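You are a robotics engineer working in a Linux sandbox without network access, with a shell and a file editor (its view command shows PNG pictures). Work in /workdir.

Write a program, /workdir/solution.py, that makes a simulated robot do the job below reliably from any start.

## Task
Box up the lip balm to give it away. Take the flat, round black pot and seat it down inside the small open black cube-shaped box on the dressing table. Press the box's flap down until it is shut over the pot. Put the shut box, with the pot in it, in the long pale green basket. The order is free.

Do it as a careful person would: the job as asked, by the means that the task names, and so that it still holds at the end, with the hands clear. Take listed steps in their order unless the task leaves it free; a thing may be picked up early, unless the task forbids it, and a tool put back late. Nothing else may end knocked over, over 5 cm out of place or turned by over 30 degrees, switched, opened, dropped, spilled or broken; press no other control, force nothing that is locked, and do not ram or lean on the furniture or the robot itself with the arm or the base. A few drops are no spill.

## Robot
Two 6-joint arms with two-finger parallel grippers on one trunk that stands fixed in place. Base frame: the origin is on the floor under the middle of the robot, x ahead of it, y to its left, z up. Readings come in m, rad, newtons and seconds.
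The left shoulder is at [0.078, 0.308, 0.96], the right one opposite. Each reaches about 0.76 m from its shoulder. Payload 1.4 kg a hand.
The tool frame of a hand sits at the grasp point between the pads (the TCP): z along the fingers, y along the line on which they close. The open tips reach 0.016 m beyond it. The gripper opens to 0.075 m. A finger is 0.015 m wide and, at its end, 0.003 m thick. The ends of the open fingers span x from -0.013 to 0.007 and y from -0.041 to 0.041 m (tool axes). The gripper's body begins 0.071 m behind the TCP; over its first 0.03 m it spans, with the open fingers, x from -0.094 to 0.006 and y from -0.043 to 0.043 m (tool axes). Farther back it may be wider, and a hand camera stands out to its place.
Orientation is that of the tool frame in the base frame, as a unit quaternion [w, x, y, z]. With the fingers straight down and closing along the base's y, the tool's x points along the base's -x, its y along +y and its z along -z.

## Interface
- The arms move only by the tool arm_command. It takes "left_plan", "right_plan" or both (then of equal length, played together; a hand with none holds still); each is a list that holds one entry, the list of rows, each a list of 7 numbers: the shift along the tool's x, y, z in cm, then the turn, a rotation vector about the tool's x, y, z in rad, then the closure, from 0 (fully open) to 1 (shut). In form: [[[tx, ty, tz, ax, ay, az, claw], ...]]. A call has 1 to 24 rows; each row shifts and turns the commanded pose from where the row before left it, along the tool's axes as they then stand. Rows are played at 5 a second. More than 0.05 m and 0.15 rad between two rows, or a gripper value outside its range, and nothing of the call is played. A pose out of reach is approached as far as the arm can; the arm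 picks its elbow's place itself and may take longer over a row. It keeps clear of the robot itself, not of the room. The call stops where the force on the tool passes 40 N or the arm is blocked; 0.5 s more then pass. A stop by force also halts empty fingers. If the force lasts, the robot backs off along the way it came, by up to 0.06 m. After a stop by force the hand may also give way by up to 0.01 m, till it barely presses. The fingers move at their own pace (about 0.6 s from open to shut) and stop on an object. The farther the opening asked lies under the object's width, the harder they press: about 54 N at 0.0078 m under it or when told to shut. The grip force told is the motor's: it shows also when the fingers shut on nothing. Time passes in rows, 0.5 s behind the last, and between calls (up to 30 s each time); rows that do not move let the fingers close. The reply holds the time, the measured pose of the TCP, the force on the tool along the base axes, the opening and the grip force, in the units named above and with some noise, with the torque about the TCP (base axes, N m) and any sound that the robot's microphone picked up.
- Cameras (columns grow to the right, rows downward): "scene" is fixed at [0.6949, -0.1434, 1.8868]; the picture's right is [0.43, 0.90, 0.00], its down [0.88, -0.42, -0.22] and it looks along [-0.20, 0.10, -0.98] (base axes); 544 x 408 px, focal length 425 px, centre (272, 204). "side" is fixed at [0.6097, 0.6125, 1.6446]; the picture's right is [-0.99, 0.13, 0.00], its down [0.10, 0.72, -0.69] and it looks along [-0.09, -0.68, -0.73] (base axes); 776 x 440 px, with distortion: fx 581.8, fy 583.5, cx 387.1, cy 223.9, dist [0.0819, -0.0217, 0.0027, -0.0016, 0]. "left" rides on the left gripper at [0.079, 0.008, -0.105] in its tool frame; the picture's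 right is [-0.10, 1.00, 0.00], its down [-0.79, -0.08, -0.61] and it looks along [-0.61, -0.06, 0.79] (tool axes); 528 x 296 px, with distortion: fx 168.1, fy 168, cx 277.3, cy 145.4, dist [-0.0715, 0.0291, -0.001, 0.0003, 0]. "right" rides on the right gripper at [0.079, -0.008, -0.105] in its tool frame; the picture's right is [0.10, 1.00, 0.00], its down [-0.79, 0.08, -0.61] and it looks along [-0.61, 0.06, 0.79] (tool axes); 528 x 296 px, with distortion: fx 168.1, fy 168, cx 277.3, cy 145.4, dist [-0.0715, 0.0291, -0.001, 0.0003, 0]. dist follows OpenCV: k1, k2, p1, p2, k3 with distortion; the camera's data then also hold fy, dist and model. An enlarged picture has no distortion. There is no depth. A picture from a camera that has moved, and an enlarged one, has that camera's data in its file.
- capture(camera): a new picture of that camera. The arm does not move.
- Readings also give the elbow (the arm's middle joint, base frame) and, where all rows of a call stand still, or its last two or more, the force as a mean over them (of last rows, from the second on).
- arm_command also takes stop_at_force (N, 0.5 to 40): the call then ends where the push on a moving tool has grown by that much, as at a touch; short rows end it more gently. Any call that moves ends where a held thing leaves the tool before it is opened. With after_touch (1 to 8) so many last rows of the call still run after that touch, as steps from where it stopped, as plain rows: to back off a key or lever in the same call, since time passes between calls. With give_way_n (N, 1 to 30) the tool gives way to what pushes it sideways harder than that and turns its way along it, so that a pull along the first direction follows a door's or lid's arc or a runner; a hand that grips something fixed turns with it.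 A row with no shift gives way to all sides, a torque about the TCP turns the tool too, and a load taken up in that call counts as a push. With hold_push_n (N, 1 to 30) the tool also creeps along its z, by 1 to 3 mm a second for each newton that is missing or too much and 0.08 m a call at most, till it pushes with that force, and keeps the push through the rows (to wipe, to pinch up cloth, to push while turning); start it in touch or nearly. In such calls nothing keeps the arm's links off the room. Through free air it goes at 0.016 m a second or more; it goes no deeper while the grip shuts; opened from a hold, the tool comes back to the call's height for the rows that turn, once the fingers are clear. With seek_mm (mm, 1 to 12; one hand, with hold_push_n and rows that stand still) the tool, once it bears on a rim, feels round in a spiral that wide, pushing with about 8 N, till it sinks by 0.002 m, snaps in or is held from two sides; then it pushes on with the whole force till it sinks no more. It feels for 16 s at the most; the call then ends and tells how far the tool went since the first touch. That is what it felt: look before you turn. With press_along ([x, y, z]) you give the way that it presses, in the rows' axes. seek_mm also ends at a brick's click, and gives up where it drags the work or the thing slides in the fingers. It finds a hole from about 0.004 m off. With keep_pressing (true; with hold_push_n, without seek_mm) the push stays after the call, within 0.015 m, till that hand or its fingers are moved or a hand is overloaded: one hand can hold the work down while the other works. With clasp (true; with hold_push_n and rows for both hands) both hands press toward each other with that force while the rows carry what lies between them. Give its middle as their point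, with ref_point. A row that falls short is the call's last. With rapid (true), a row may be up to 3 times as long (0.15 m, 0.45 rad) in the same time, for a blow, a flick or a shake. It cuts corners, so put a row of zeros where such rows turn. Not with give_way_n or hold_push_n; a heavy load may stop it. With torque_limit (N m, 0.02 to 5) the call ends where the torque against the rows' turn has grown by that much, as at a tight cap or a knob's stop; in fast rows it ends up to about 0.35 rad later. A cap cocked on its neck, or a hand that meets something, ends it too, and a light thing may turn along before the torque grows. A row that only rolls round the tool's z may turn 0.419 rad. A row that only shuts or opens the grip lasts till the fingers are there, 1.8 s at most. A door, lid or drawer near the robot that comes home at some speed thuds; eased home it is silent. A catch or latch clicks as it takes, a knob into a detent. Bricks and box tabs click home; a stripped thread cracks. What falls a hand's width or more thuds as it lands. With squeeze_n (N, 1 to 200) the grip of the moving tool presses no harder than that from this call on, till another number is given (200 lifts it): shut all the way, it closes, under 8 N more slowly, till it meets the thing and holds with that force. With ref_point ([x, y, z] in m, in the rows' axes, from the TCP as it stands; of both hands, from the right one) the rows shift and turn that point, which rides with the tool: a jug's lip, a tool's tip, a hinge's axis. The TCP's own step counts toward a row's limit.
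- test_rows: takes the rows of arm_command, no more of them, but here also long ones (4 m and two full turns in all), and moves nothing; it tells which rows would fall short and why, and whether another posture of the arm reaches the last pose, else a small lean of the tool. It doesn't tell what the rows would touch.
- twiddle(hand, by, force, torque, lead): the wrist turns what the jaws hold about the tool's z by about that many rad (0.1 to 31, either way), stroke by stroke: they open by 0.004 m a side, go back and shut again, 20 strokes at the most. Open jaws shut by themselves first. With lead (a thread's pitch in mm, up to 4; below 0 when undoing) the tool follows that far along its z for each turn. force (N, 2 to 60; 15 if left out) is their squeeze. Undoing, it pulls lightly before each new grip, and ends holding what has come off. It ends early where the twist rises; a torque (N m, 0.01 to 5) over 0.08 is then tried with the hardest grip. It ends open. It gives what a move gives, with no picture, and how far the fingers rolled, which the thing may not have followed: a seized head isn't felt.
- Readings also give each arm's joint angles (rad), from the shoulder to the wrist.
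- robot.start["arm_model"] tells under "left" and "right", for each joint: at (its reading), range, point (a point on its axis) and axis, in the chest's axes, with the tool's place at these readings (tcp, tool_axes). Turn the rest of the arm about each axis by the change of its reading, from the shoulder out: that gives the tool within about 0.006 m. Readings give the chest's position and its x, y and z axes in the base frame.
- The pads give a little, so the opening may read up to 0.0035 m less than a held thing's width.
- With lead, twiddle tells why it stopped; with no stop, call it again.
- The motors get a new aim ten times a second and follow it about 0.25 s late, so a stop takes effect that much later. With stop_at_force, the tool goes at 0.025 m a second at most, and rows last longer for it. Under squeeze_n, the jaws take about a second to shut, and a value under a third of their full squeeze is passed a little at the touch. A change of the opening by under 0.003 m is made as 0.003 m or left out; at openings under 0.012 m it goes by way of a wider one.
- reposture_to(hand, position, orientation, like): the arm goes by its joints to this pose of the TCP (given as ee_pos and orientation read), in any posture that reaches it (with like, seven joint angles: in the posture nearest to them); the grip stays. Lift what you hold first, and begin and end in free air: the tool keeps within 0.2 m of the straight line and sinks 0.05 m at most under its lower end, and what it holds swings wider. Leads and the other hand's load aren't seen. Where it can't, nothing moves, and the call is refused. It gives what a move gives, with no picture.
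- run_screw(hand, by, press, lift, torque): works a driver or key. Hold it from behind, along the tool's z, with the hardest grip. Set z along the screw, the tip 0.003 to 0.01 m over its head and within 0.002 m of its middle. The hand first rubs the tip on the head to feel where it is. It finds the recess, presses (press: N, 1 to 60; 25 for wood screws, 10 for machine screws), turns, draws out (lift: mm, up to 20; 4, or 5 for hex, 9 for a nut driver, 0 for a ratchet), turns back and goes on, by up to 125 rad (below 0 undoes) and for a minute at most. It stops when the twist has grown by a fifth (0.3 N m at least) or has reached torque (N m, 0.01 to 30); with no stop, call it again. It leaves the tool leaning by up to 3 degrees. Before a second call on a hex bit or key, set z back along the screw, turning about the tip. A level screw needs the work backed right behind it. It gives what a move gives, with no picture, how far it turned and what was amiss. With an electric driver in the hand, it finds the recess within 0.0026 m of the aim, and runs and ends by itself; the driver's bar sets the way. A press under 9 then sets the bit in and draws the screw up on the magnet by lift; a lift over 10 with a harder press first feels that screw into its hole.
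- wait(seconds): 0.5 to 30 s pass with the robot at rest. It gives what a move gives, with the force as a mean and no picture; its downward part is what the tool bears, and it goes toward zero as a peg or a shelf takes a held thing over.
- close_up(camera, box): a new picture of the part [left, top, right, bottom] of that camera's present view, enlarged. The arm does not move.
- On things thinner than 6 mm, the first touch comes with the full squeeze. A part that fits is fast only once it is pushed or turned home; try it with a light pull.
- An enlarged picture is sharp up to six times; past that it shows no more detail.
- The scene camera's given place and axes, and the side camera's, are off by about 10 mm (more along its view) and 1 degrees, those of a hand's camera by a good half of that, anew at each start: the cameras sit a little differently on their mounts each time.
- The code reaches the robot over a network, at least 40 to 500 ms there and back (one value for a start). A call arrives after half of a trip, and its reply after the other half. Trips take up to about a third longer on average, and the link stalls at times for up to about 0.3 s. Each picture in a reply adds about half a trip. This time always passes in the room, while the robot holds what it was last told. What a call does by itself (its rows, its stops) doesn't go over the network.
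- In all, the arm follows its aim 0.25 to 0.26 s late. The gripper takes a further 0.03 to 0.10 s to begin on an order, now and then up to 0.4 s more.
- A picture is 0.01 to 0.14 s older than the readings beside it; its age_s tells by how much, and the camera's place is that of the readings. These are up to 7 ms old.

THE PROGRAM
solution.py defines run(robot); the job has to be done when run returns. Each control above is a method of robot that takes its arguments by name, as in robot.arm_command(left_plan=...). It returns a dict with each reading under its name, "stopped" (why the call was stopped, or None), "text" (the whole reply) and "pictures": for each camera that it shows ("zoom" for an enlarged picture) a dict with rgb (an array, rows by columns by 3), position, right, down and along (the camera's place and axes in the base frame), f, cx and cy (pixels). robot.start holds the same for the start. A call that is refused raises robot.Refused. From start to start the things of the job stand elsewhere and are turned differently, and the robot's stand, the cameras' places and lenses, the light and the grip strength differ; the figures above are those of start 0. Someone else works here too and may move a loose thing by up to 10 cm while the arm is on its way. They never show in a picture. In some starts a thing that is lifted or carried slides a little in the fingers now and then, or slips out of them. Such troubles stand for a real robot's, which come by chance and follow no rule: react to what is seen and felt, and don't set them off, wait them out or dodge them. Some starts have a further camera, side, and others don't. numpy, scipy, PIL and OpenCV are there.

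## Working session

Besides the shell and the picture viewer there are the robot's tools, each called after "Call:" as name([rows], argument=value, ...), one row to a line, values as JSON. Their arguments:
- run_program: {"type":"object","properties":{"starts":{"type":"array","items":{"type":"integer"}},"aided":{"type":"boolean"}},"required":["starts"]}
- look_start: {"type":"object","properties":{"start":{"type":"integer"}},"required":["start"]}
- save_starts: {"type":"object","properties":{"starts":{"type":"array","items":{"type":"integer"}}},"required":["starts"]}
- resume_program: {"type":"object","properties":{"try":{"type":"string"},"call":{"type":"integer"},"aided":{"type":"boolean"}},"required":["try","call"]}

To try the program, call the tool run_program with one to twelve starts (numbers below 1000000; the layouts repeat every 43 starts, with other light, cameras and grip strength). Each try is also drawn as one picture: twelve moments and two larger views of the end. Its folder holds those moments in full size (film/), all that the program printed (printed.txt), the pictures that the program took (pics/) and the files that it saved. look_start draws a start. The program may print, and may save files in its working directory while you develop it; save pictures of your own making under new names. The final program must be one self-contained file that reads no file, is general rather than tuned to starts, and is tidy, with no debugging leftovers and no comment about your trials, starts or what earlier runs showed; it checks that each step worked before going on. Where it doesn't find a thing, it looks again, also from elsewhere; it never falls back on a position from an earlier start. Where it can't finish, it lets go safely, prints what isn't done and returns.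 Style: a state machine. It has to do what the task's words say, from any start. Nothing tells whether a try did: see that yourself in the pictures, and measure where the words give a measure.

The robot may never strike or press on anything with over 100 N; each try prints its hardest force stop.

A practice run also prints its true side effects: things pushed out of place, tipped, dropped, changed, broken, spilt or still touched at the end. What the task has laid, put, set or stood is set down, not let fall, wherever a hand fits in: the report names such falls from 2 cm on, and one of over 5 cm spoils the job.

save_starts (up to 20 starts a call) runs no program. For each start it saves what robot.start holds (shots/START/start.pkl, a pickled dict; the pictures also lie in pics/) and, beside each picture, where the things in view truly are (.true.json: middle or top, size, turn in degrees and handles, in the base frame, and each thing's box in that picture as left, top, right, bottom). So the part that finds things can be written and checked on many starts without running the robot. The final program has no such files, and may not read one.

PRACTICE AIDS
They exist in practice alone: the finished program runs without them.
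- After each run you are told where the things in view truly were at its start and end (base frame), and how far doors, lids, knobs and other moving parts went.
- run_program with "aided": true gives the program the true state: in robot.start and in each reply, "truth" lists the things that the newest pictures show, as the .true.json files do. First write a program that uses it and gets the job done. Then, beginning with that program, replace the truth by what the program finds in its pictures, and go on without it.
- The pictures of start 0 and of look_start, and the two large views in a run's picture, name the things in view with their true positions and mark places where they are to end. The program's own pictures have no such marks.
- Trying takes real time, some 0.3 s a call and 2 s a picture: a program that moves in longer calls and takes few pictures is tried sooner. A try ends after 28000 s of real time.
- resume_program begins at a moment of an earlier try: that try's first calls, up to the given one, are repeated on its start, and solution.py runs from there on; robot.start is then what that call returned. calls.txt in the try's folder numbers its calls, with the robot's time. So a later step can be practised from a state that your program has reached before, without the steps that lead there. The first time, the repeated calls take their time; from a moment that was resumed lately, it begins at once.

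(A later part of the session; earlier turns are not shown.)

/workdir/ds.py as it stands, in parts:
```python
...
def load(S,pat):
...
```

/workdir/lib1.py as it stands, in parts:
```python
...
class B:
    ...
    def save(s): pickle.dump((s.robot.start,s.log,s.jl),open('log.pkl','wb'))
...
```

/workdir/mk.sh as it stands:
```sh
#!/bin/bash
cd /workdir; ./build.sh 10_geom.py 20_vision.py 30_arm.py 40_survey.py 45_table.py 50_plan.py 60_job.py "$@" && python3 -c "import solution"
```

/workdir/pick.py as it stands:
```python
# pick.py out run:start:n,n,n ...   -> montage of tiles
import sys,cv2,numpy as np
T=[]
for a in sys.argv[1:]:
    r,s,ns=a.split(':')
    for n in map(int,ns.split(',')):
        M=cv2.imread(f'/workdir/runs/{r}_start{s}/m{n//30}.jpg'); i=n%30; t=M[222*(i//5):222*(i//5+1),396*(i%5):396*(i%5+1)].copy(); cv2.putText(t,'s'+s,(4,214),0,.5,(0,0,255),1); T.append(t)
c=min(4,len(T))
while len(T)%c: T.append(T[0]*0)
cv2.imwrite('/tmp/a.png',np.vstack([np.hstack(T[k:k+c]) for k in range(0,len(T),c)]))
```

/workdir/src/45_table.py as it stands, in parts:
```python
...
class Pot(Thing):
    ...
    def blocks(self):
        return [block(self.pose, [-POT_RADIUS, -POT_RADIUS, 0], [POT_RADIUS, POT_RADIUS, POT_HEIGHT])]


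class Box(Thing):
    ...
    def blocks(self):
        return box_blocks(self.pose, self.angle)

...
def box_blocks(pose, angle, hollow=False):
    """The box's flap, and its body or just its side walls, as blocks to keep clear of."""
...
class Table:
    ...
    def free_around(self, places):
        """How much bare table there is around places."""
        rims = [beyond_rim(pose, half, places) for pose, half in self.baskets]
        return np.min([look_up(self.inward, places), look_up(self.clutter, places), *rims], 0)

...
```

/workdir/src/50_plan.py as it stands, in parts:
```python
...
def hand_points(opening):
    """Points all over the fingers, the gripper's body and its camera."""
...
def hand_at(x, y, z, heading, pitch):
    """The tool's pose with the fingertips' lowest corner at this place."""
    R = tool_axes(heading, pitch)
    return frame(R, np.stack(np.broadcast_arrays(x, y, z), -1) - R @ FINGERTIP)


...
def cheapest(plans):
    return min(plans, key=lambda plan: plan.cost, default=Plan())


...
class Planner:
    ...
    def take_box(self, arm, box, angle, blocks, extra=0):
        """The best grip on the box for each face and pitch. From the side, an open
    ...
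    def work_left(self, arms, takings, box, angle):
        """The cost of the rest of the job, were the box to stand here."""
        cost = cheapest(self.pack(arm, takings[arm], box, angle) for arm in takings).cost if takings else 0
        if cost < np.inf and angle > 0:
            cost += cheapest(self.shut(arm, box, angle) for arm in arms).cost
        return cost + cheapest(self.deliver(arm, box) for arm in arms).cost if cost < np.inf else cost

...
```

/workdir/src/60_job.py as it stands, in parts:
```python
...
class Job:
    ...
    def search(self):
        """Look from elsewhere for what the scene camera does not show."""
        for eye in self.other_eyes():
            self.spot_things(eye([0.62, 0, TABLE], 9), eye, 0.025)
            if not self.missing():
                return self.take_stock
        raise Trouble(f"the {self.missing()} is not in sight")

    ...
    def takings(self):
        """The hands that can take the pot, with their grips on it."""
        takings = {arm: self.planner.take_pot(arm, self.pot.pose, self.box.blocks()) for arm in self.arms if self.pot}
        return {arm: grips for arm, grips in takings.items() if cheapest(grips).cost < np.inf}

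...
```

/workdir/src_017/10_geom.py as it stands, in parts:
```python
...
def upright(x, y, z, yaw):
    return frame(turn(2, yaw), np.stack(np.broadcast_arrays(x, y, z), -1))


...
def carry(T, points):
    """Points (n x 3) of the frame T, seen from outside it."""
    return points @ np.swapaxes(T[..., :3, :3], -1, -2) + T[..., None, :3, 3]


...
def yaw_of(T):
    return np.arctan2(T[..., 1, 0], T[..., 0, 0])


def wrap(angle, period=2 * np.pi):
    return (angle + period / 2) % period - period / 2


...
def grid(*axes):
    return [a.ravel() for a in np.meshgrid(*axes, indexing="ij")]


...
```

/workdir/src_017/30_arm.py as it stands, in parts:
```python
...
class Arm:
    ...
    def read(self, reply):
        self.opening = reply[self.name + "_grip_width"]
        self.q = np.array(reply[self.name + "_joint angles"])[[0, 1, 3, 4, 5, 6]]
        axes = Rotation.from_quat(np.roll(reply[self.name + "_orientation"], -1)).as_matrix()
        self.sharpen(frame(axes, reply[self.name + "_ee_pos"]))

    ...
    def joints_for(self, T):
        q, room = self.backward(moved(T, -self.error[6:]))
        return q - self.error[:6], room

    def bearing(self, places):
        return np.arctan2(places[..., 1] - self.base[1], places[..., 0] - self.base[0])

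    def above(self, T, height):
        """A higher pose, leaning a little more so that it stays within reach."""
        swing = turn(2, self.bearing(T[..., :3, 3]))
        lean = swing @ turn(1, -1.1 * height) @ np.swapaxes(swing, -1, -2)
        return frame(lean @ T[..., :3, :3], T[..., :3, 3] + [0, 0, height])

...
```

```bash
cd /workdir && awk '/^FETCH/{f=1} f' runs/018_start18/out.txt | cut -c1-200 | head -34; echo ....; head -50 runs/018_start20/out.txt | cut -c1-200
```

```text
FETCH_POT t=97 real=119 left 0.2 w=0.037
    #17 l box 1.00 hits 190 fl 105 sd [0.7 0.2 0.4]
      miss [ 2.4  0.2 -1.8 -0.2  0.  -0.6] yaw -30
    #18 l pot 0.96 hits 146 fl 0 sd [0.5 0.2 0.4]
      miss [ 1.   3.1 -2.2  0.3 -0.8  0. ] yaw 0
  take pot p40 sw0 tip [-1.5  0.3 12. ]
    #19 l pot 0.93 hits 167 fl 0 sd [0.3 0.1 0.2]
      miss [-1.   2.6  0.7  0.7  0.1  0. ] yaw -0
      settle False [-0.  -0.4 -1.5] calls 1
    #20 held 0.87 0.87 0.89 0.86 0.90 hits 113 fl 0 sd [0.5 0.2 0. ]
      slid [-0.7  0.   3.   0.3  0.4 -0. ] tip [-1.4  0.3  7.3] pitch 40 w 36.1 pot=([0.675, 0.202, 0.814], -90.0, 2) box=([0.597, -0.021, 0.77], -120.0, 0) flap=105.0
SEAT_POT t=132 real=154 
  over_box p40 sw-0 hinge rel 1
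   says ['stopped in row 6 (left hand): the held thing left the tool; the commanded pose is now the measured one']
  !! Slipped in seat_pot: the left arm was stopped: stopped in row 6 (left hand): the held thing left the tool; the commanded pose is now the measured one
RECOVER t=134 real=157 
SURVEY t=134 real=157 
    filled 0.276
    filled 0.040
    filled 0.041
    #21 scene 0.12 0.28 0.33 0.21 0.23 0.09 hits 53 fl 105 sd [1.2 4.9 7.6]
    #22 scene 1.22 1.08 1.22 1.12 1.05 0.16 hits 189 fl 105 sd [0.6 0.4 1.8]
    #23 scene 0.14 0.11 0.12 0.07 0.16 1.04 hits 130 fl 0 sd [1.2 0.4 2.7]
    #24 scene 1.20 1.05 1.18 1.09 0.94 0.15 hits 244 fl 105 sd [0.6 0.3 1.9]
  pot [745.  161.3 752. ] box (array([610.1, -38. , 750. ]), 150, 105, array([122.3, 112.4, 122. , 108.3])) packed False shut False | pot=([0.731, 0.178, 0.768], -15.0, 180) box=([0.597, -0.021, 0.77]
CHOOSE t=141 real=173 
  !! Trouble in choose: no hand can get at the pot
RECOVER t=141 real=173 
SURVEY t=141 real=173 
    filled 0.278
    filled 0.040
    filled 0.041
    #25 scene 0.12 0.30 0.34 0.21 0.27 0.08 hits 53 fl 105 sd [0.8 3.6 5.7]
    #26 scene 1.21 1.07 1.20 1.10 1.03 0.15 hits 245 fl 105 sd [0.6 0.3 1.9]
....
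SURVEY t=0 real=0 
    filled 0.015
    #0 scene 1.23 0.72 1.16 1.11 1.16 0.05 hits 276 fl 105 sd [0.7 0.3 1.6]
    #1 scene 0.11 0.11 0.07 0.08 0.17 1.06 hits 140 fl 0 sd [0.9 0.3 2.7]
  pot [604.8 263.9 752. ] box (array([688.9,  38.5, 750. ]), -64, 105, array([123.2,  71.9, 116.2, 111.2])) packed False shut False | pot=([0.58, 0.25, 0.764], -90.0, 0) box=([0.666, 0.024, 0.77], -15
GET_BEARINGS t=6 real=8 
    #2 cal left 0.43 0.92 0.92 0.92 0.92 hits 220 fl 0 sd [0.6 0.3 0.2]
    #3 l box 1.11 0.70 0.79 1.17 hits 163 fl 97 sd [0.3 0.5 0.5]
      miss [ -0.6 -30.6  -7.6  -3.5   0.8  -0.2] yaw -64
    #4 cal right 0.40 0.77 0.77 0.77 0.60 hits 171 fl 0 sd [0.7 0.5 0.2]
    #5 r box 1.18 hits 160 fl 106 sd [0.2 0.7 0.4]
      miss [  0.6 -21.1   7.3   1.5   0.2  -1.7] yaw -64
SURVEY t=35 real=30 
    filled 0.015
    filled 0.014
    #6 scene 1.24 0.72 1.18 1.14 1.12 0.07 hits 277 fl 105 sd [0.7 0.4 1.6]
    #7 scene 0.11 0.11 0.07 0.08 0.16 1.09 hits 143 fl 0 sd [0.9 0.3 2.8]
    #8 scene 1.24 0.73 1.19 1.15 1.16 0.14 hits 278 fl 105 sd [0.7 0.4 1.6]
  pot [604.8 263.9 752. ] box (array([689. ,  38.5, 750. ]), -64, 106, array([124.1,  72.9, 118.7, 114.6])) packed False shut False | pot=([0.58, 0.25, 0.764], -90.0, 0) box=([0.666, 0.024, 0.77], -15
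CHOOSE t=35 real=36 
MOVE_BOX t=35 real=44 left 4.6 w=0.0432
    #9 l box 1.10 hits 211 fl 105 sd [0.3 0.2 0.2]
      miss [ 0.4 -0.7  0.5 -0.4  0.   0. ] yaw -64
  take box p60 sw-42 tip [-8.  0. 26.]
    #10 l box 0.92 hits 205 fl 106 sd [0.5 0.1 0.2]
      miss [-0.4  3.1  1.3  0.9 -1.   0.5] yaw -64
      settle True [-0.2  0.4  2.1] calls 0
    #11 feel_load 0.42 0.24 0.25 0.24 0.14 hits 58 fl 107 sd [4.3 1.5 0.5]
  !! Trouble in feel_load: the box is not held properly
RECOVER t=68 real=69 
  set_down [690.  40. 750.] p60 sw7 cost 0.1 tilt 0
  let_go at [690.3  41.5 750. ] in box [ 0.  0. -0.]
SURVEY t=82 real=86 
    filled 0.013
    filled 0.013
    #12 scene 1.02 0.83 1.03 0.87 0.84 0.09 hits 198 fl 105 sd [1.4 0.6 3. ]
    #13 scene 0.11 0.11 0.06 0.08 0.17 1.06 hits 139 fl 0 sd [0.9 0.3 2.8]
    #14 scene 1.02 0.82 1.04 0.86 0.85 0.11 hits 200 fl 105 sd [1.3 0.6 2.9]
  pot [604.8 263.9 752. ] box (array([692.6,  39.9, 750. ]), 164, 106, array([103.9,  85.8, 102.2,  81.9])) packed False shut False | pot=([0.58, 0.25, 0.764], -90.0, 0) box=([0.67, 0.025, 0.77], -105
CHOOSE t=90 real=97 
MOVE_BOX t=90 real=103 left 3.2 w=0.0432
    #15 l box 1.00 hits 194 fl 106 sd [0.6 0.2 0.3]
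      miss [-1.6 -0.7 -1.7  0.1  0.2  0.6] yaw -16
  take box p50 sw7 tip [ 0.  0. 18.]
    #16 l box 0.17 hits 35 fl 108 sd [9.8 1.8 1.6]
  !! Unseen in take: the left camera does not find the box
RECOVER t=112 real=120 
SURVEY t=112 real=120 
    filled 0.010
    #17 scene 0.99 0.70 0.84 0.72 0.64 0.18 hits 230 fl 106 sd [1.1 0.1 1.9]
```

```bash
cd /workdir && sed -n 22,40p runs/018_start11/out.txt | cut -c1-150; sed -n 50,70p runs/018_start20/out.txt | cut -c1-200;  python3 pick.py 018:11:13,14,15,16 018:18:19,20,23,22 018:20:9,10,11,12,16,17 018:16:11 018:13:11
```

```text
    #9 l pot 0.98 hits 149 fl 0 sd [0.6 0.2 0.4]
      miss [ 4.5  7.6 -3.2  0.4 -0.7  0. ] yaw -0
  take pot p25 sw0 tip [-1.5  0.2 12. ]
    #10 l pot 0.98 hits 172 fl 0 sd [0.3 0.2 0.2]
      miss [-0.9  0.7  1.1  0.3 -0.1 -0. ] yaw -0
      settle False [-0.7  0.9 -2.1] calls 1
    #11 held 1.00 1.00 0.38 1.00 0.18 hits 115 fl 0 sd [0.5 0.2 0.2]
      slid [ 1.7 -0.4  7.1  0.  -0.  -0. ] tip [-4.8  0.8  2.6] pitch 25 w 35.9 pot=([0.627, 0.201, 0.818], -90.0, 3) box=([0.541, 0.032, 0.77], 22.0,
SEAT_POT t=70 real=71 
  over_box p25 sw-40 hinge rel 180
    #12 held 0.99 0.98 0.99 0.97 1.00 hits 113 fl 0 sd [0.6 0.2 0.1]
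      slid [-0.1  0.1  0.   0.1 -0.  -0. ] tip [-4.8  0.7  2.5] pitch 25 w 35.9 pot=([0.542, 0.041, 0.883], -148.0, 4) box=([0.541, 0.032, 0.77], 22.0
  over_box p25 sw-40 hinge rel 180
    #13 l box 0.90 hits 115 fl 105 sd [0.3 0.2 0.4]
  !! Unseen in seat_pot: the left camera does not find the box
RECOVER t=77 real=83 
  set_down [633.1 207.6 752. ] p25 sw-0 cost 1.2 tilt 0
  let_go at [634.  206.2 755.6] in box [ 119.  -141.3    5.6]
SURVEY t=93 real=101 
    #17 scene 0.99 0.70 0.84 0.72 0.64 0.18 hits 230 fl 106 sd [1.1 0.1 1.9]
    #18 scene 0.11 0.11 0.06 0.07 0.12 1.04 hits 137 fl 0 sd [0.9 0.3 2.8]
    #19 scene - - - - - - 
  pot [604.8 263.9 752. ] box (array([779.2,  42.8, 750. ]), -30, 106, array([99.1, 70.1, 83.9, 71.5])) packed False shut False | pot=([0.58, 0.25, 0.764], -90.0, 0) box=([0.756, 0.029, 0.77], -120.0,
GET_BEARINGS t=123 real=136 
    #20 l box 0.99 0.83 0.68 0.84 hits 153 fl 107 sd [1.2 0.2 0.5]
      miss [-16.6 -24.4 -11.2  -2.3   1.2   0.1] yaw -30
    #21 r box 1.16 hits 186 fl 105 sd [0.4 0.6 0.3]
      miss [-10.7 -17.4   9.4   0.8   0.4  -1.9] yaw -30
SURVEY t=152 real=161 
    filled 0.011
    filled 0.010
    #22 scene 0.98 0.74 0.87 0.74 0.64 0.17 hits 228 fl 105 sd [1.  0.1 1.8]
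    #23 scene 0.09 0.09 0.07 0.08 0.17 1.06 hits 140 fl 0 sd [0.9 0.3 2.7]
    #24 scene 0.98 0.71 0.86 0.73 0.63 0.14 hits 228 fl 105 sd [1.  0.1 1.8]
  pot [604.8 263.9 752. ] box (array([779.2,  42.8, 750. ]), -30, 105, array([98.3, 74.4, 86.8, 74.4])) packed False shut False | pot=([0.58, 0.25, 0.764], -90.0, 0) box=([0.756, 0.029, 0.77], -120.0,
CHOOSE t=152 real=168 
  !! Trouble in choose: there is no way to work on the box
RECOVER t=152 real=168 
SURVEY t=152 real=168 
    filled 0.010
```

View /tmp/a.png

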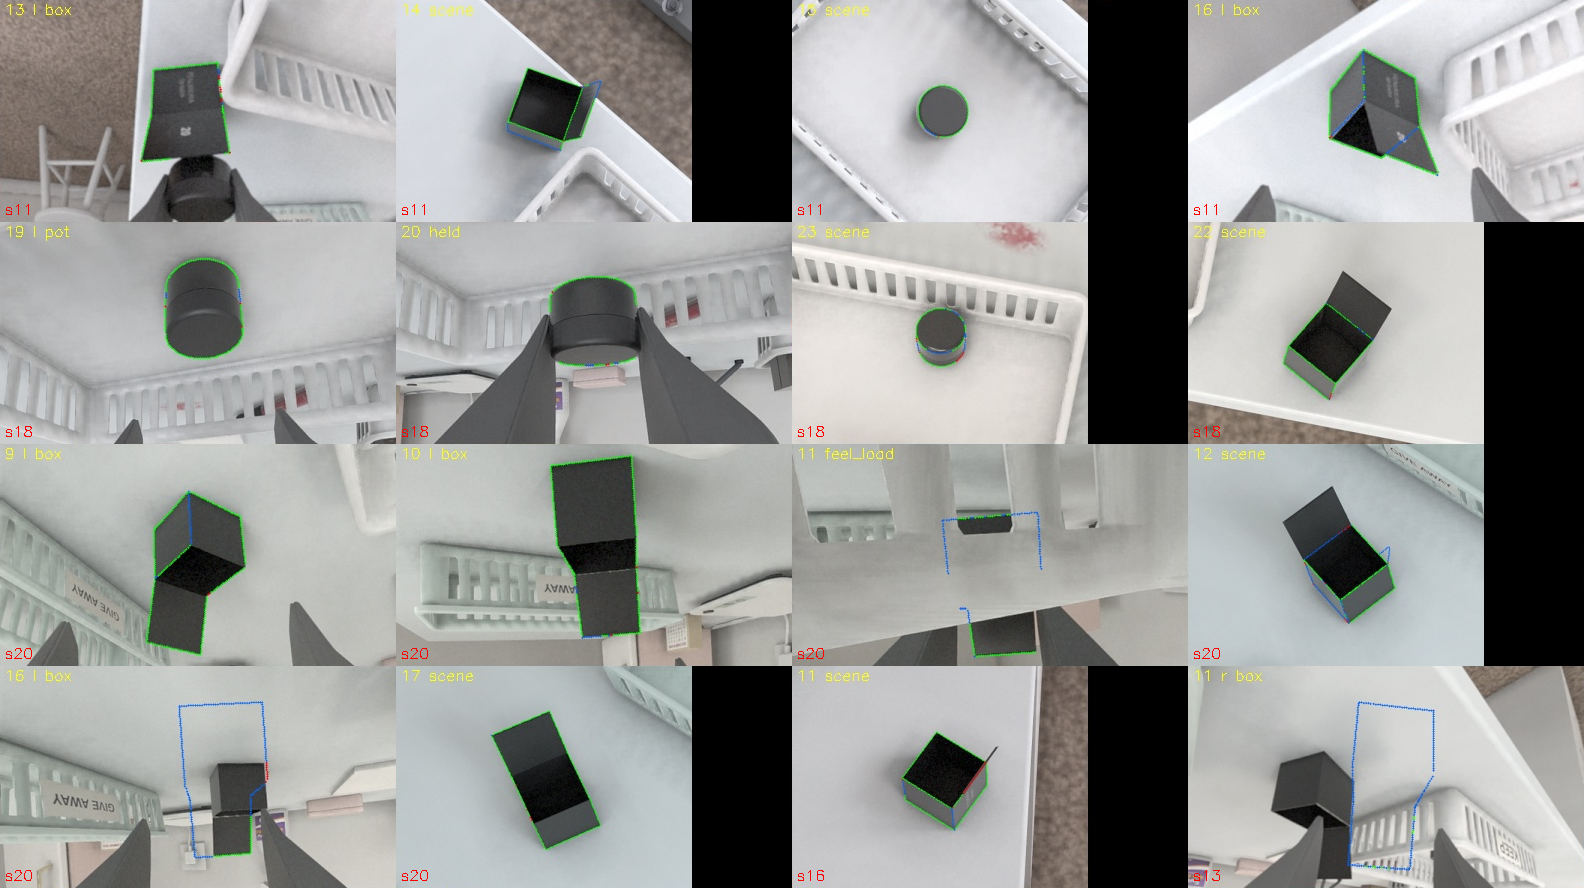

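```bash
cd /workdir && python3 - <<'E'
import re,glob
for f in sorted(glob.glob('runs/01[78]_*/out.txt')):
    L=open(f).read().split('\n'); tip=None
    for i,l in enumerate(L):
        if 'take pot' in l: sl=[]
        m=re.search(r'slid \[(.*?)\] tip \[(.*?)\] pitch (\d+) w 3',l)
        if m: tip=m.group(2); sl.append(m.group(1).split()[2]); p=m.group(3)
        m=re.search(r'lowered (\w+) \[(.*?)\] box moved \[(.*?)\] pot=\(\[(.*?)\], \S+, (\S+)\) box=\(\[(.*?)\]',l)
        if m: z=float(m.group(4).split(',')[2]); print(f[5:-8],'p',p,'tip',tip,'slid z',sl,m.group(1),m.group(2),'true base %.0f'%((z-.763)*1000+1),'tilt',m.group(5),'moved',m.group(3)[:16])
E
python3 pick.py 018:11:10,11,12,30 017:11:28,29 018:13:24,25 
```

```text
017_start10 p 42 tip  1.9 -0.3 16.2 slid z ['0.9', '0.3'] True  0.1 -0.  25.4 true base 25 tilt 1 moved -1.4 -0.8 -0.  -
017_start12 p 42 tip  1.6 -0.3 15.5 slid z ['1.5', '0.3'] True -0.  -0.2 26.7 true base 26 tilt 0 moved -2.   0.1 -0.  -
017_start2 p 51 tip  1.9 -0.2 15.6 slid z ['0.4', '0.'] True -1.2 -1.7 25.8 true base 25 tilt 1 moved -0.7 -0.5 -0.1  
017_start5 p 56 tip  1.3 -0.  14.9 slid z ['1.4', '-0.1'] True  0.5 -1.4 33.7 true base 33 tilt 2 moved  0.2 -0.4 -0.2 -
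017_start6 p 55 tip -1.2  0.1 12.7 slid z ['2.6', '0.1'] True -0.1  1.5 31.4 true base 31 tilt 1 moved -0.4  0.  -0.1  
017_start7 p 36 tip -2.5  0.2 13.  slid z ['4.3', '-0.'] True  2.4 -0.4 29.6 true base 29 tilt 1 moved -1.3 -0.2  0.3 -
017_start9 p 30 tip -1.   0.2 14.2 slid z ['1.6', '-1.7'] True -1.3  0.2 27.7 true base 27 tilt 1 moved -0.2  0.2  0.1 -
018_start10 p 41 tip  3.1 -0.2 12.9 slid z ['1.1', '0.'] True  0.4 -0.5 28.5 true base 29 tilt 0 moved -2.4 -0.6 -0.  -
018_start11 p 22 tip -2.5  0.4  7.8 slid z ['5.', '-1.'] True -0.7  1.1 34.3 true base 34 tilt 4 moved  1.2 -0.4  1.   
018_start13 p 31 tip -1.7  0.3  8.  slid z ['2.3', '0.5'] True -1.3  0.8 33.6 true base 33 tilt 0 moved -0.8 -1.5 -0.1 -
018_start14 p 46 tip  1.5 -0.1 10.9 slid z ['1.2', '0.3'] True  0.5  0.8 31.1 true base 31 tilt 1 moved -0.3 -0.6  0.4 -
018_start15 p 42 tip  1.2  0.1 11.7 slid z ['0.7', '0.4'] True -0.  -0.5 30.5 true base 30 tilt 1 moved -0.2  0.1 -0.2  
018_start16 p 44 tip -2.9  0.4 10.  slid z ['4.5', '-0.3'] False  1.6  1.5 39.8 true base 40 tilt 0 moved  0.7  0.1 -0.4  
018_start16 p 44 tip -2.5  0.4  9.9 slid z ['4.5', '-0.3', '0.1'] True  0.6  0.7 35.7 true base 36 tilt 1 moved -0.3  0.  -0.3 -
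018_start17 p 35 tip -0.2  0.1  9.7 slid z ['1.', '0.3'] True -0.8  0.4 31.9 true base 32 tilt 1 moved -0.7 -0.2  0.3 -
018_start19 p 37 tip  2.1 -0.5 16.6 slid z ['1.6', '0.2', '-5.3'] True -1.5  0.3 25.2 true base 25 tilt 1 moved -1.8 -1.   0.  -
```

View /tmp/a.png

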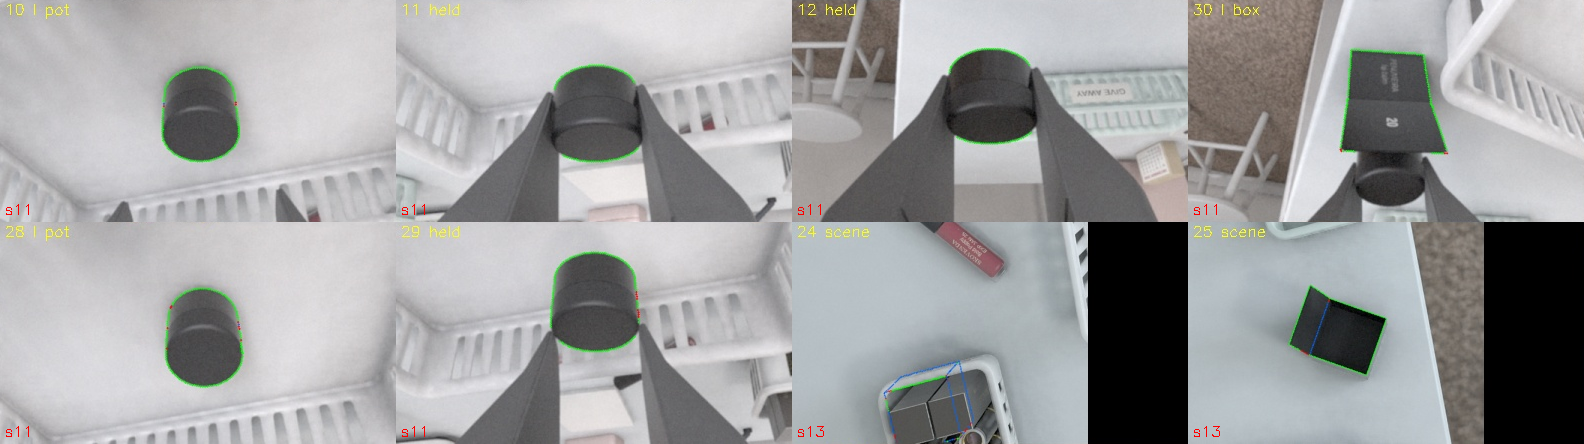

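```bash
cd /workdir && python3 - <<'E'
import re,glob,numpy as np
for f in sorted(glob.glob('runs/01[5-8]_*/out.txt')):
    last=None; held=False
    for l in open(f):
        if 'slid' in l or 'set_down' in l: held=True
        m=re.search(r'^  pot .*\| pot=\(\[(.*?)\].*box=\(\[(.*?)\], (\S+),',l)
        if m:
            p,b,y=np.array(eval(m.group(1))),np.array(eval(m.group(2))),float(m.group(3))
            if last and not held and (abs(b-last[1]).max()>.004 or abs(p-last[0]).max()>.004): print(f[5:-8],'pot',(p-last[0])[:2].round(3),'box',last[1][:2],'->',b[:2],'d %.3f'%np.linalg.norm(b-last[1]),'turn',y-last[2],'reach %.3f'%min(np.linalg.norm(b-[.078,s*.308,.96]) for s in(1,-1)))
            last=p,b,y; held=False
from lay import L
print(np.sort([min(np.linalg.norm(l['box']-[.078,s*.308,.96]) for s in(1,-1)) for l in L.values()]).round(3))
print(np.sort([l['box'][0]-l['pot'][0] for l in L.values()]).round(3))
E
cat > t_mc.py <<'E'
import sys,mock,solution as S,numpy as np
from multiprocessing import Pool
def one(s):
    j=mock.job(s); rng=np.random.default_rng(s); B=j.box.pose; off=j.arms[0].error[6:]; out=[]
    while len(out)<int(sys.argv[1]):
        a=rng.uniform(0,6.283); d=rng.uniform(.04,.1); P=S.upright(*(B[:2,3]+d*np.array([np.cos(a),np.sin(a)])),.75,S.yaw_of(B)+rng.uniform(-.6,.6))
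        true=P[:3,3]-off+[0,0,.02]; r=min(np.linalg.norm(true-[.078,k*.308,.96]) for k in(1,-1))
        if j.table.free_around(P[None,:3,3])[0]<.04 or r>.765: continue
        g=[p for arm in j.arms for p in j.planner.take_box(arm,P,S.FLAP_OPEN,j.pot.blocks())]
        c=S.cheapest(g).cost; w=j.planner.work_left(j.arms,j.takings(),P,S.FLAP_OPEN) if c==np.inf else 0
        out.append((s,*true[:2],np.degrees(S.wrap(S.yaw_of(P))),r,c,w))
    return out
if __name__=='__main__':
    R=np.vstack(Pool(2).map(one,range(43))); bad=R[(R[:,5]==np.inf)&(R[:,6]==np.inf)]
    np.set_printoptions(precision=3,suppress=True); print(len(R),len(bad),(R[:,5]>8).sum()); print(bad[:,:5]); np.save('/tmp/bad.npy',bad)
E
export OMP_NUM_THREADS=1 OPENBLAS_NUM_THREADS=1; ./mk.sh; time python3 t_mc.py 10
```

```text
015_start2 pot [0.005 0.004] box [ 0.516 -0.013] -> [ 0.521 -0.01 ] d 0.006 turn -1.0 reach 0.567
015_start2 pot [0.006 0.004] box [ 0.521 -0.01 ] -> [ 0.526 -0.006] d 0.006 turn 0.0 reach 0.573
015_start2 pot [ 0.005 -0.003] box [ 0.526 -0.006] -> [ 0.531 -0.008] d 0.005 turn 0.0 reach 0.576
015_start2 pot [ 0.004 -0.002] box [ 0.531 -0.008] -> [ 0.535 -0.011] d 0.005 turn -1.0 reach 0.577
015_start2 pot [ 0.003 -0.002] box [ 0.535 -0.011] -> [ 0.539 -0.012] d 0.004 turn 0.0 reach 0.580
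015_start2 pot [ 0.005 -0.002] box [ 0.539 -0.012] -> [ 0.544 -0.015] d 0.006 turn -1.0 reach 0.582
015_start2 pot [ 0.006 -0.004] box [ 0.544 -0.015] -> [ 0.549 -0.018] d 0.006 turn 0.0 reach 0.585
015_start2 pot [ 0.003 -0.001] box [ 0.549 -0.018] -> [ 0.553 -0.02 ] d 0.004 turn -1.0 reach 0.587
015_start3 pot [0.004 0.002] box [ 0.572 -0.054] -> [ 0.576 -0.052] d 0.004 turn -1.0 reach 0.591
015_start3 pot [0.007 0.005] box [ 0.576 -0.052] -> [ 0.583 -0.047] d 0.009 turn -1.0 reach 0.599
015_start3 pot [0.009 0.005] box [ 0.583 -0.047] -> [ 0.592 -0.042] d 0.010 turn 0.0 reach 0.609
015_start3 pot [ 0.016 -0.01 ] box [ 0.592 -0.042] -> [ 0.608 -0.052] d 0.019 turn 0.0 reach 0.618
015_start3 pot [ 0.022 -0.014] box [ 0.608 -0.052] -> [ 0.63  -0.065] d 0.026 turn -1.0 reach 0.632
015_start3 pot [ 0.007 -0.005] box [ 0.63  -0.065] -> [ 0.638 -0.071] d 0.010 turn 0.0 reach 0.637
015_start7 pot [0. 0.] box [ 0.577 -0.031] -> [0.544 0.002] d 0.047 turn 10.0 reach 0.589
015_start7 pot [0.005 0.004] box [0.554 0.02 ] -> [0.559 0.024] d 0.006 turn -1.0 reach 0.590
015_start7 pot [ 0.007 -0.005] box [0.559 0.024] -> [0.566 0.019] d 0.009 turn 0.0 reach 0.598
015_start7 pot [ 0.008 -0.004] box [0.566 0.019] -> [0.574 0.015] d 0.009 turn 0.0 reach 0.607
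015_start7 pot [ 0.007 -0.004] box [0.574 0.015] -> [0.581 0.011] d 0.008 turn 0.0 reach 0.614
015_start7 pot [0.007 0.005] box [0.581 0.011] -> [0.588 0.016] d 0.009 turn -2.0 reach 0.618
015_start7 pot [ 0.004 -0.002] box [0.588 0.016] -> [0.592 0.014] d 0.004 turn 0.0 reach 0.622
015_start7 pot [ 0.006 -0.004] box [0.592 0.014] -> [0.598 0.01 ] d 0.007 turn 0.0 reach 0.629
015_start7 pot [0.011 0.008] box [0.598 0.01 ] -> [0.609 0.018] d 0.014 turn -1.0 reach 0.634
015_start8 pot [0. 0.] box [ 0.56  -0.105] -> [ 0.65 -0.14] d 0.097 turn 41.0 reach 0.626
017_start11 pot [0.009 0.019] box [0.541 0.032] -> [0.541 0.032] d 0.000 turn 0.0 reach 0.572
017_start11 pot [-0.01  -0.029] box [0.541 0.032] -> [0.541 0.032] d 0.000 turn 0.0 reach 0.572
017_start7 pot [-0.002  0.019] box [ 0.603 -0.316] -> [ 0.602 -0.294] d 0.022 turn -8.0 reach 0.557
018_start13 pot [0. 0.] box [0.554 0.003] -> [ 0.623 -0.004] d 0.069 turn 30.0 reach 0.652
018_start14 pot [0. 0.] box [0.625 0.05 ] -> [0.659 0.003] d 0.058 turn 19.0 reach 0.683
018_start20 pot [0. 0.] box [0.67  0.025] -> [0.756 0.029] d 0.086 turn -15.0 reach 0.757
[0.508 0.516 0.523 0.524 0.542 0.57  0.57  0.572 0.578 0.583 0.592 0.596
 0.598 0.598 0.602 0.613 0.621 0.622 0.624 0.626 0.63  0.633 0.634 0.634
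 0.637 0.641 0.642 0.644 0.657 0.659 0.659 0.666 0.679 0.68  0.68  0.686
 0.688 0.693 0.694 0.707 0.709 0.72  0.744]
[-0.102 -0.089 -0.089 -0.087 -0.081 -0.076 -0.073 -0.066 -0.057 -0.056
 -0.053 -0.048 -0.043 -0.041 -0.038 -0.038 -0.034 -0.032 -0.03  -0.03
 -0.021 -0.02  -0.008 -0.005 -0.002  0.018  0.018  0.025  0.025  0.036
  0.047  0.06   0.06   0.063  0.078  0.08   0.083  0.083  0.086  0.091
  0.095  0.098  0.11 ]
430 17 26
[[   0.       0.792   -0.155  -16.189    0.754]
 [   0.       0.751   -0.038   20.851    0.75 ]
 [   0.       0.767   -0.064   28.12     0.755]
 [   0.       0.791   -0.13    28.345    0.759]
 [   2.       0.735    0.026 -165.285    0.739]
 [   5.       0.769   -0.082   65.746    0.751]
 [   5.       0.763   -0.138   50.896    0.731]
 [   9.       0.756   -0.056   25.229    0.748]
 [  18.       0.791   -0.127   -4.627    0.759]
 [  19.       0.758   -0.036  112.636    0.756]
 [  19.       0.747    0.058  114.229    0.74 ]
 [  19.       0.735   -0.006  127.108    0.747]
 [  27.       0.757   -0.04  -171.224    0.754]
 [  27.       0.765   -0.065 -178.877    0.753]
 [  27.       0.781   -0.106  169.573    0.756]
 [  28.       0.769   -0.099   37.52     0.747]
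 [  33.       0.748   -0.022 -119.969    0.753]]
real	0m39.347s
user	1m7.507s
sys	0m5.091s
```

```bash
cd /workdir && cat > t_bad.py <<'E'
import sys,mock,solution as S,numpy as np
bad=np.vstack([np.load('/tmp/bad.npy')[:,:4],[20,.756,.029,-30]])
np.set_printoptions(precision=1,suppress=True,linewidth=200)
for s,x,y,yaw in bad:
    j=mock.job(int(s)); off=j.arms[0].error[6:]; P=S.upright(x+off[0],y+off[1],.75,np.radians(yaw)); out=[]
    for name,pitches,heights,insets,skews in (('now',S.PITCHES,[.018,.026,.032],[-.008,0,.008],[0,-10,10,-20,20]),('wide',np.radians(np.arange(40,81,5)),[.018,.026,.032,.035],[-.015,-.008,0],np.arange(-30,31,10))):
      best=(-9,)
      for arm in j.arms:
        for face in range(4):
          for width in ([S.WALL_WIDTH] if face%2 else [S.BOX_WIDTH]):
            p,h,i,k=S.grid(pitches,heights if width>.01 else [.029,.032,.035],insets,np.radians(skews))
            G=P@S.upright((width-S.BOX_WIDTH)/2,0,0,face*np.pi/2+k)@S.hand_at(i,0,h,0,p)
            poses=np.stack([arm.above(G,.035*t) for t in(0,.3,1)],1); room=arm.joints_for(poses)[1].min(1); ok=room>-.02
            if not ok.any(): continue
            gaps=j.table.gaps(S.carry(poses[ok],S.hand_points(width+S.SPARE)),S.box_blocks(P,S.FLAP_OPEN,width<.01)).min(1)
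            m=np.minimum(room[ok],gaps.min(1)); n=m.argmax()
            if m[n]>best[0]: best=(m[n],'%s%s room %.0f gaps %s p%.0f h%.0f i%.0f k%.0f'%(arm.name[0],'W'*(width<.01),room[ok][n]*1000,np.minimum(gaps[n]*1000,99).round().astype(int),np.degrees(p[ok][n]),h[ok][n]*1000,i[ok][n]*1000,np.degrees(k[ok][n])))
      out.append('%.0f %s'%(best[0]*1000,best[-1]))
    print(int(s),' | '.join(out))
E
python3 t_bad.py
```

```text
0 1 r room 4 gaps [ 1 99 49 13  6] p65 h32 i-8 k20 | 4 r room 11 gaps [ 4 99 45 17  6] p65 h35 i-15 k20
0 1 r room 12 gaps [ 1 29 99 22 14] p65 h32 i-8 k0 | 5 r room 5 gaps [17 31 99 28 14] p60 h35 i-15 k0
0 1 r room 3 gaps [ 1 57 82 22 14] p65 h32 i-8 k0 | 4 r room 9 gaps [ 4 38 99 17  6] p65 h35 i-15 k-20
0 1 r room 1 gaps [ 1 99 66 13  6] p65 h32 i-8 k-20 | 4 r room 8 gaps [ 4 99 62 17  6] p65 h35 i-15 k-20
2 1 l room 15 gaps [ 1  4 86  4  6] p65 h32 i-8 k-20 | 4 r room 5 gaps [ 4 10 54 14 14] p65 h35 i-15 k0
5 1 rW room 4 gaps [ 4 99 66 21 12  1] p65 h35 i0 k20 | 4 r room 5 gaps [ 4 99 15 15  5] p65 h35 i-15 k-30
5 3 rW room 4 gaps [ 4 99 23 19  9  3] p65 h35 i8 k20 | 4 r room 6 gaps [31 99  4 14  5] p55 h35 i-15 k-30
9 1 r room 13 gaps [ 1 91 80 22 14] p65 h32 i-8 k0 | 7 r room 7 gaps [17 82 90 22  9] p60 h35 i-15 k-10
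18 1 r room 1 gaps [ 1 99 29 13  6] p65 h32 i-8 k20 | 4 r room 6 gaps [ 4 99 42 23 10] p65 h35 i-15 k10
19 2 rW room 3 gaps [ 4 97 12 14 21  2] p65 h35 i-8 k-10 | 2 rW room 3 gaps [ 4 97 12 14 21  2] p65 h35 i-8 k-10
19 -2 l room 1 gaps [ 1 -2 99  4  6] p65 h32 i-8 k20 | 3 l room 7 gaps [ 4  3 99  3  6] p65 h35 i-15 k20
19 2 rW room 10 gaps [ 4 71 32  8 18  2] p65 h35 i-8 k-20 | 4 l room 7 gaps [ 4  4 81  8 10] p65 h35 i-15 k10
27 1 r room 3 gaps [ 1 59 99 14 14] p65 h32 i-8 k0 | 4 r room 10 gaps [ 4 60 99 14 14] p65 h35 i-15 k0
27 1 r room 7 gaps [ 1 85 83  8 10] p65 h32 i-8 k10 | 4 r room 6 gaps [ 4 73 99 14 14] p65 h35 i-15 k0
27 1 r room 4 gaps [ 1 99 45  4  6] p65 h32 i-8 k20 | 4 r room 4 gaps [ 4 99 64  8 10] p65 h35 i-15 k10
28 -1 r room 6 gaps [ 1 99 -1 10  7] p65 h32 i0 k-20 | 5 r room 6 gaps [14 99  9 14  5] p60 h32 i-15 k-30
33 -1 r room -1 gaps [ 1 60 37  4  6] p65 h32 i-8 k-20 | 3 r room 5 gaps [ 4 65 36  3  6] p65 h35 i-15 k-20
20 1 l room 5 gaps [ 1 12 57 16 10] p65 h32 i-8 k10 | 4 l room 12 gaps [ 4 10 59 23 10] p65 h35 i-15 k10
```

```bash
cd /workdir && cat > t_pot2.py <<'E'
import sys,mock,solution as S,numpy as np
for s in eval(sys.argv[1]):
    j=mock.job(s); W=j.table.others[0][0]; print('start',s,W[:2,3]); arm=j.arms[0]
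    W=S.upright(*W[:3,3],S.wrap(S.yaw_of(W)-np.pi/2,np.pi))
    for x,y in [(.058,0),(.05,0),(.058,.06),(.058,-.06),(.05,.08),(.05,-.08),(.058,.098),(.058,-.098),(0,.098),(0,-.098),(-.058,.098),(-.058,-.098),(-.04,-.09),(-.04,.09)]:
        P=S.upright(*S.carry(W,np.array([[x,y,0]]))[0,:2],.752,0); out=[]
        for depths,insets in (([.015],[.0015]),([.009,.015],[.0015,.005])):
            sw,p,d,i=S.grid(np.radians(np.arange(-100,101,10)),np.radians(np.arange(0,71,5)),depths,insets); h=arm.bearing(P[:3,3])+sw
            G=P@S.hand_at(-i*np.cos(h),-i*np.sin(h),.027-d,h,p)
            poses=np.stack([arm.above(G,.05*t) for t in(0,.3,1)],1); room=arm.joints_for(poses)[1].min(1); ok=room>-.01
            gaps=j.table.gaps(S.carry(poses[ok],np.vstack([S.hand_points(.048),S.hand_points(.041)])),[]).min(1); m=np.minimum(room[ok],gaps.min(1)); n=m.argmax()
            out.append('%3.0f room %3.0f gaps %s p%.0f sw%.0f d%.0f i%.0f'%(m[n]*1000,room[ok][n]*1000,np.minimum(gaps[n,:2]*1000,99).round().astype(int),np.degrees(p[ok][n]),np.degrees(sw[ok][n]),d[ok][n]*1000,i[ok][n]*1000))
        print(x,y,' | '.join(out))
E
python3 t_pot2.py '[18,11]'; python3 -c "
from lay import L
import collections;print(collections.Counter(tuple(l['pot'][:2]) for l in L.values()))"
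```

```text
start 18 [0.696 0.184]
0.058 0   2 room   6 gaps [14  2] p50 sw10 d15 i2 |   2 room   6 gaps [20  2] p50 sw10 d9 i2
0.05 0   0 room  31 gaps [10  0] p55 sw10 d15 i2 |   4 room  34 gaps [16  4] p55 sw10 d9 i5
0.058 0.06   1 room  13 gaps [14  1] p50 sw0 d15 i2 |   1 room  13 gaps [20  1] p50 sw0 d9 i2
0.058 -0.06  -2 room  12 gaps [10 -2] p55 sw10 d15 i2 |  -0 room   1 gaps [2 0] p60 sw-30 d9 i2
0.05 0.08  -2 room  14 gaps [14 -2] p50 sw20 d15 i2 |   3 room   5 gaps [20  3] p45 sw10 d9 i5
0.05 -0.08  -1 room  -1 gaps [14 -1] p50 sw0 d15 i2 |   1 room  18 gaps [16  1] p55 sw10 d9 i5
0.058 0.098  -4 room   5 gaps [-4 -2] p60 sw40 d15 i2 |  -2 room   7 gaps [ 2 -2] p60 sw40 d9 i5
0.058 -0.098  -4 room   2 gaps [10 -4] p55 sw10 d15 i2 |  -2 room   7 gaps [ 2 -2] p60 sw-20 d9 i2
0 0.098  -1 room  14 gaps [14 -1] p50 sw50 d15 i2 |   1 room  15 gaps [20  1] p50 sw50 d9 i5
0 -0.098  -1 room   0 gaps [14 -1] p50 sw-40 d15 i2 |   1 room  21 gaps [20  1] p50 sw-30 d9 i5
-0.058 0.098  -4 room 161 gaps [14 -4] p60 sw10 d15 i2 |  -3 room   8 gaps [20 -3] p25 sw-40 d9 i2
-0.058 -0.098  -4 room  73 gaps [14 -4] p50 sw-30 d15 i2 |  -4 room  98 gaps [20 -4] p50 sw-10 d9 i5
-0.04 -0.09  -1 room  44 gaps [14 -1] p40 sw0 d15 i2 |   1 room  15 gaps [20  1] p35 sw-20 d9 i2
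-0.04 0.09  -1 room  39 gaps [14 -1] p35 sw30 d15 i2 |   2 room  13 gaps [20  2] p30 sw40 d9 i5
start 11 [0.636 0.204]
0.058 0   4 room  36 gaps [14  4] p45 sw10 d15 i2 |   5 room  19 gaps [20  5] p40 sw10 d9 i5
0.05 0   8 room  24 gaps [14  8] p40 sw10 d15 i2 |  13 room  27 gaps [20 13] p40 sw10 d9 i5
0.058 0.06   5 room   5 gaps [14  5] p35 sw0 d15 i2 |   7 room   7 gaps [20 11] p35 sw0 d9 i5
0.058 -0.06   3 room  24 gaps [14  3] p45 sw10 d15 i2 |   4 room   7 gaps [20  4] p40 sw10 d9 i5
0.05 0.08   5 room   6 gaps [14  5] p35 sw20 d15 i2 |   9 room   9 gaps [20 10] p35 sw20 d9 i5
0.05 -0.08   4 room  23 gaps [10  4] p55 sw-40 d15 i2 |   7 room  25 gaps [16  7] p55 sw-40 d9 i5
0.058 0.098  -2 room  38 gaps [10 -2] p55 sw40 d15 i2 |   1 room  25 gaps [2 1] p60 sw50 d9 i5
0.058 -0.098  -2 room  29 gaps [10 -2] p55 sw-30 d15 i2 |   2 room  45 gaps [2 2] p60 sw-30 d9 i5
0 0.098   1 room  13 gaps [14  1] p40 sw60 d15 i2 |   4 room  14 gaps [20  4] p40 sw60 d9 i5
0 -0.098   9 room   9 gaps [10 11] p55 sw-60 d15 i2 |  10 room  10 gaps [10 14] p55 sw-60 d15 i5
-0.058 0.098  -4 room  10 gaps [14 -4] p10 sw-50 d15 i2 |  -3 room   9 gaps [20 -3] p10 sw-40 d9 i2
-0.058 -0.098  -4 room 105 gaps [14 -4] p45 sw-30 d15 i2 |  -4 room 145 gaps [20 -4] p50 sw-10 d9 i5
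-0.04 -0.09  -1 room  -1 gaps [14 -1] p40 sw-70 d15 i2 |   3 room   4 gaps [20  3] p30 sw-60 d9 i5
-0.04 0.09   1 room   4 gaps [14  1] p15 sw-60 d15 i2 |   4 room   8 gaps [20  4] p20 sw-70 d9 i2
Counter({(np.float64(0.58), np.float64(0.2)): 9, (np.float64(0.63), np.float64(0.2)): 8, (np.float64(0.63), np.float64(0.25)): 6, (np.float64(0.58), np.float64(0.25)): 5, (np.float64(0.63), np.float64(0.15)): 4, (np.float64(0.68), np.float64(0.15)): 4, (np.float64(0.68), np.float64(0.2)): 4, (np.float64(0.58), np.float64(0.15)): 2, (np.float64(0.68), np.float64(0.25)): 1})
```

```bash
cd /workdir && sed -n 18,27p runs/018_start16/out.txt | cut -c1-200; awk '/^DELIVER/{f=1} f' runs/018_start17/out.txt | cut -c1-200 | tail -n +14; grep -n "lowered\|settle\|dip\|SEAT" runs/018_start19/out.txt | cut -c1-120 | sed -n 3,40p
```

```text
  pot [639.9 213.8 752. ] box (array([576.1, -67.8, 750. ]), 150, 105, array([117.8,  78.8,  80.4, 117.8])) packed False shut False | pot=([0.63, 0.2, 0.764], -90.0, 0) box=([0.564, -0.079, 0.77], 60.
CHOOSE t=40 real=40 
MOVE_BOX t=40 real=44 right 8.8 w=0.0432
    #9 r box 1.09 hits 183 fl 105 sd [0.2 0.3 0.3]
      miss [-0.1  0.1  0.4 -0.3 -0.2 -0.9] yaw 150
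  take box p30 sw-55 tip [ 0. -0. 18.]
    #10 r box 1.00 hits 194 fl 105 sd [0.2 0.1 0.1]
  !! Unseen in take: the right camera does not find the box
RECOVER t=59 real=58 
SURVEY t=59 real=58 
    #46 held 0.81 0.75 0.83 0.69 0.86 hits 118 fl 0 sd [0.3 0.5 0.2]
      slid [ 0.3  0.4 -0.   0.8 -0.5 -0.5] tip [ 0.3  3.7 27.5] pitch 32 w 42.7 pot=([0.618, -0.193, 0.834], 144.0, 3) box=([0.617, -0.194, 0.842], 142.0, 3) flap=-0.0
  set_down [ 618.4 -216.8  752. ] p32 sw-46 cost 0.9 tilt 0
  let_go at [ 620.9 -215.7  753.5] in box [-0.   0.   1.5]
SURVEY t=240 real=288 
    #47 scene 0.68 0.73 0.63 0.25 0.37 0.20 hits 132 fl 105 sd [0.9 0.4 1.9]
    #48 scene 0.28 0.20 0.31 0.30 0.27 0.08 hits 62 fl 105 sd [1.4 3.6 6.4]
    #49 scene 0.18 0.18 0.12 0.07 0.16 0.27 hits 44 fl 0 sd [3.4 2.4 6. ]
    #50 scene 0.12 0.07 0.14 0.12 0.10 0.20 hits 34 fl 0 sd [ 8.4  6.2 17.8]
  pot None box (array([795.8, 344.3, 750. ]), 3, 0, False) packed True shut True | pot=([0.623, -0.195, 0.766], 145.0, 0) box=([0.622, -0.195, 0.773], 142.0, 0) flap=-0.0
GET_BEARINGS t=248 real=300 
    #51 l box 0.36 hits 42 fl -0 sd [3.1 0.5 1.2]
    #52 l box 0.40 hits 47 fl -1 sd [2.7 1.4 1.1]
    #53 l box 0.64 hits 66 fl -2 sd [2.2 1.1 0.7]
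      miss [47.5  1.  30.6 -0.  -1.  -2.4] yaw 3
    #54 r box 0.13 hits 16 fl 0 sd [3.5 3.4 1.2]
  !! Trouble in get_bearings: a pose is out of the right arm's reach
RECOVER t=284 real=325 
SURVEY t=284 real=325 
    filled 0.272
    #55 scene 0.66 0.37 0.62 0.26 0.37 0.19 hits 129 fl 101 sd [0.5 1.  2. ]
    #56 scene 0.30 0.28 0.30 0.32 0.27 0.09 hits 58 fl 104 sd [3.6 1.4 6.4]
    #57 scene 0.18 0.17 0.12 0.08 0.16 0.26 hits 43 fl 0 sd [3.4 2.4 5.9]
  pot None box None packed True shut True | pot=([0.623, -0.195, 0.766], 145.0, 0) box=([0.622, -0.195, 0.773], 142.0, 0) flap=-0.0
SEARCH t=292 real=337 
    #58 scene 0.08 0.13 0.34 0.27 0.15 0.10 hits 58 fl 102 sd [3.  8.3 5.8]
    #59 scene 0.27 0.20 0.31 0.35 0.27 0.06 hits 68 fl 104 sd [3.  1.3 4. ]
    #60 scene 0.07 0.06 0.04 0.04 0.07 0.08 hits 12 fl 0 sd [ 6.9 17.6 14.6]
    #61 scene 0.11 0.12 0.13 0.08 0.07 0.13 hits 25 fl 105 sd [ 4.5 10.9 10.8]
    #62 scene 0.18 0.21 0.16 0.17 0.21 0.21 hits 29 fl 0 sd [2.9 9.  6.5]
  pot None box None packed True shut True | pot=([0.623, -0.195, 0.766], 145.0, 0) box=([0.622, -0.195, 0.773], 142.0, 0) flap=-0.0
    #63 scene 0.20 0.26 0.24 0.21 0.43 0.24 hits 53 fl 10 sd [1.  2.8 2. ]
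    #64 scene 0.07 0.05 0.03 0.07 0.03 0.13 hits 18 fl 0 sd [5.3 1.6 3.3]
    #65 scene - - - - - - 
  pot None box (array([ 576.7, -197.5,  752. ]), 34, 0, False) packed True shut True | pot=([0.623, -0.195, 0.766], 145.0, 0) box=([0.622, -0.195, 0.773], 142.0, 0) flap=-0.0
FINISH t=306 real=361 
Done: the pot is in the shut box, and the box is in the green basket.
61:      settle True [ 0.7 -0.   0.7] calls 0
64:SEAT_POT t=180 real=207 
74:      settle False [ 0.1 -0.2  0.4] calls 3
77:      settle False [-0.1  0.5 -1.5] calls 2
80:      settle False [-0.3  0.3  1.4] calls 1
83:      settle False [-0.2  0.5  0.6] calls 1
86:      settle False [-0.8 -0.1 -0.6] calls 1
89:      settle False [0.3 0.8 0.7] calls 1
92:      settle False [-1.1 -0.6  1.4] calls 1
102:      settle False [-0.5  0.2 -2. ] calls 3
105:      settle True [-0.5 -0.6 -2. ] calls 0
106:      dip 14.4 lead 13 [-0.3  0.3 40.4] False
107:      dip 5.0 lead 14 [-0.8  0.4 38.2] False
109:      lowered True [-1.5  0.3 25.2] box moved [-1.8 -1.   0.  -0.   0.  -0.4] pot=([0.529, -0.029, 0.787], -114.0, 1
136:      settle False [-0.2 -0.  -2.4] calls 2
```

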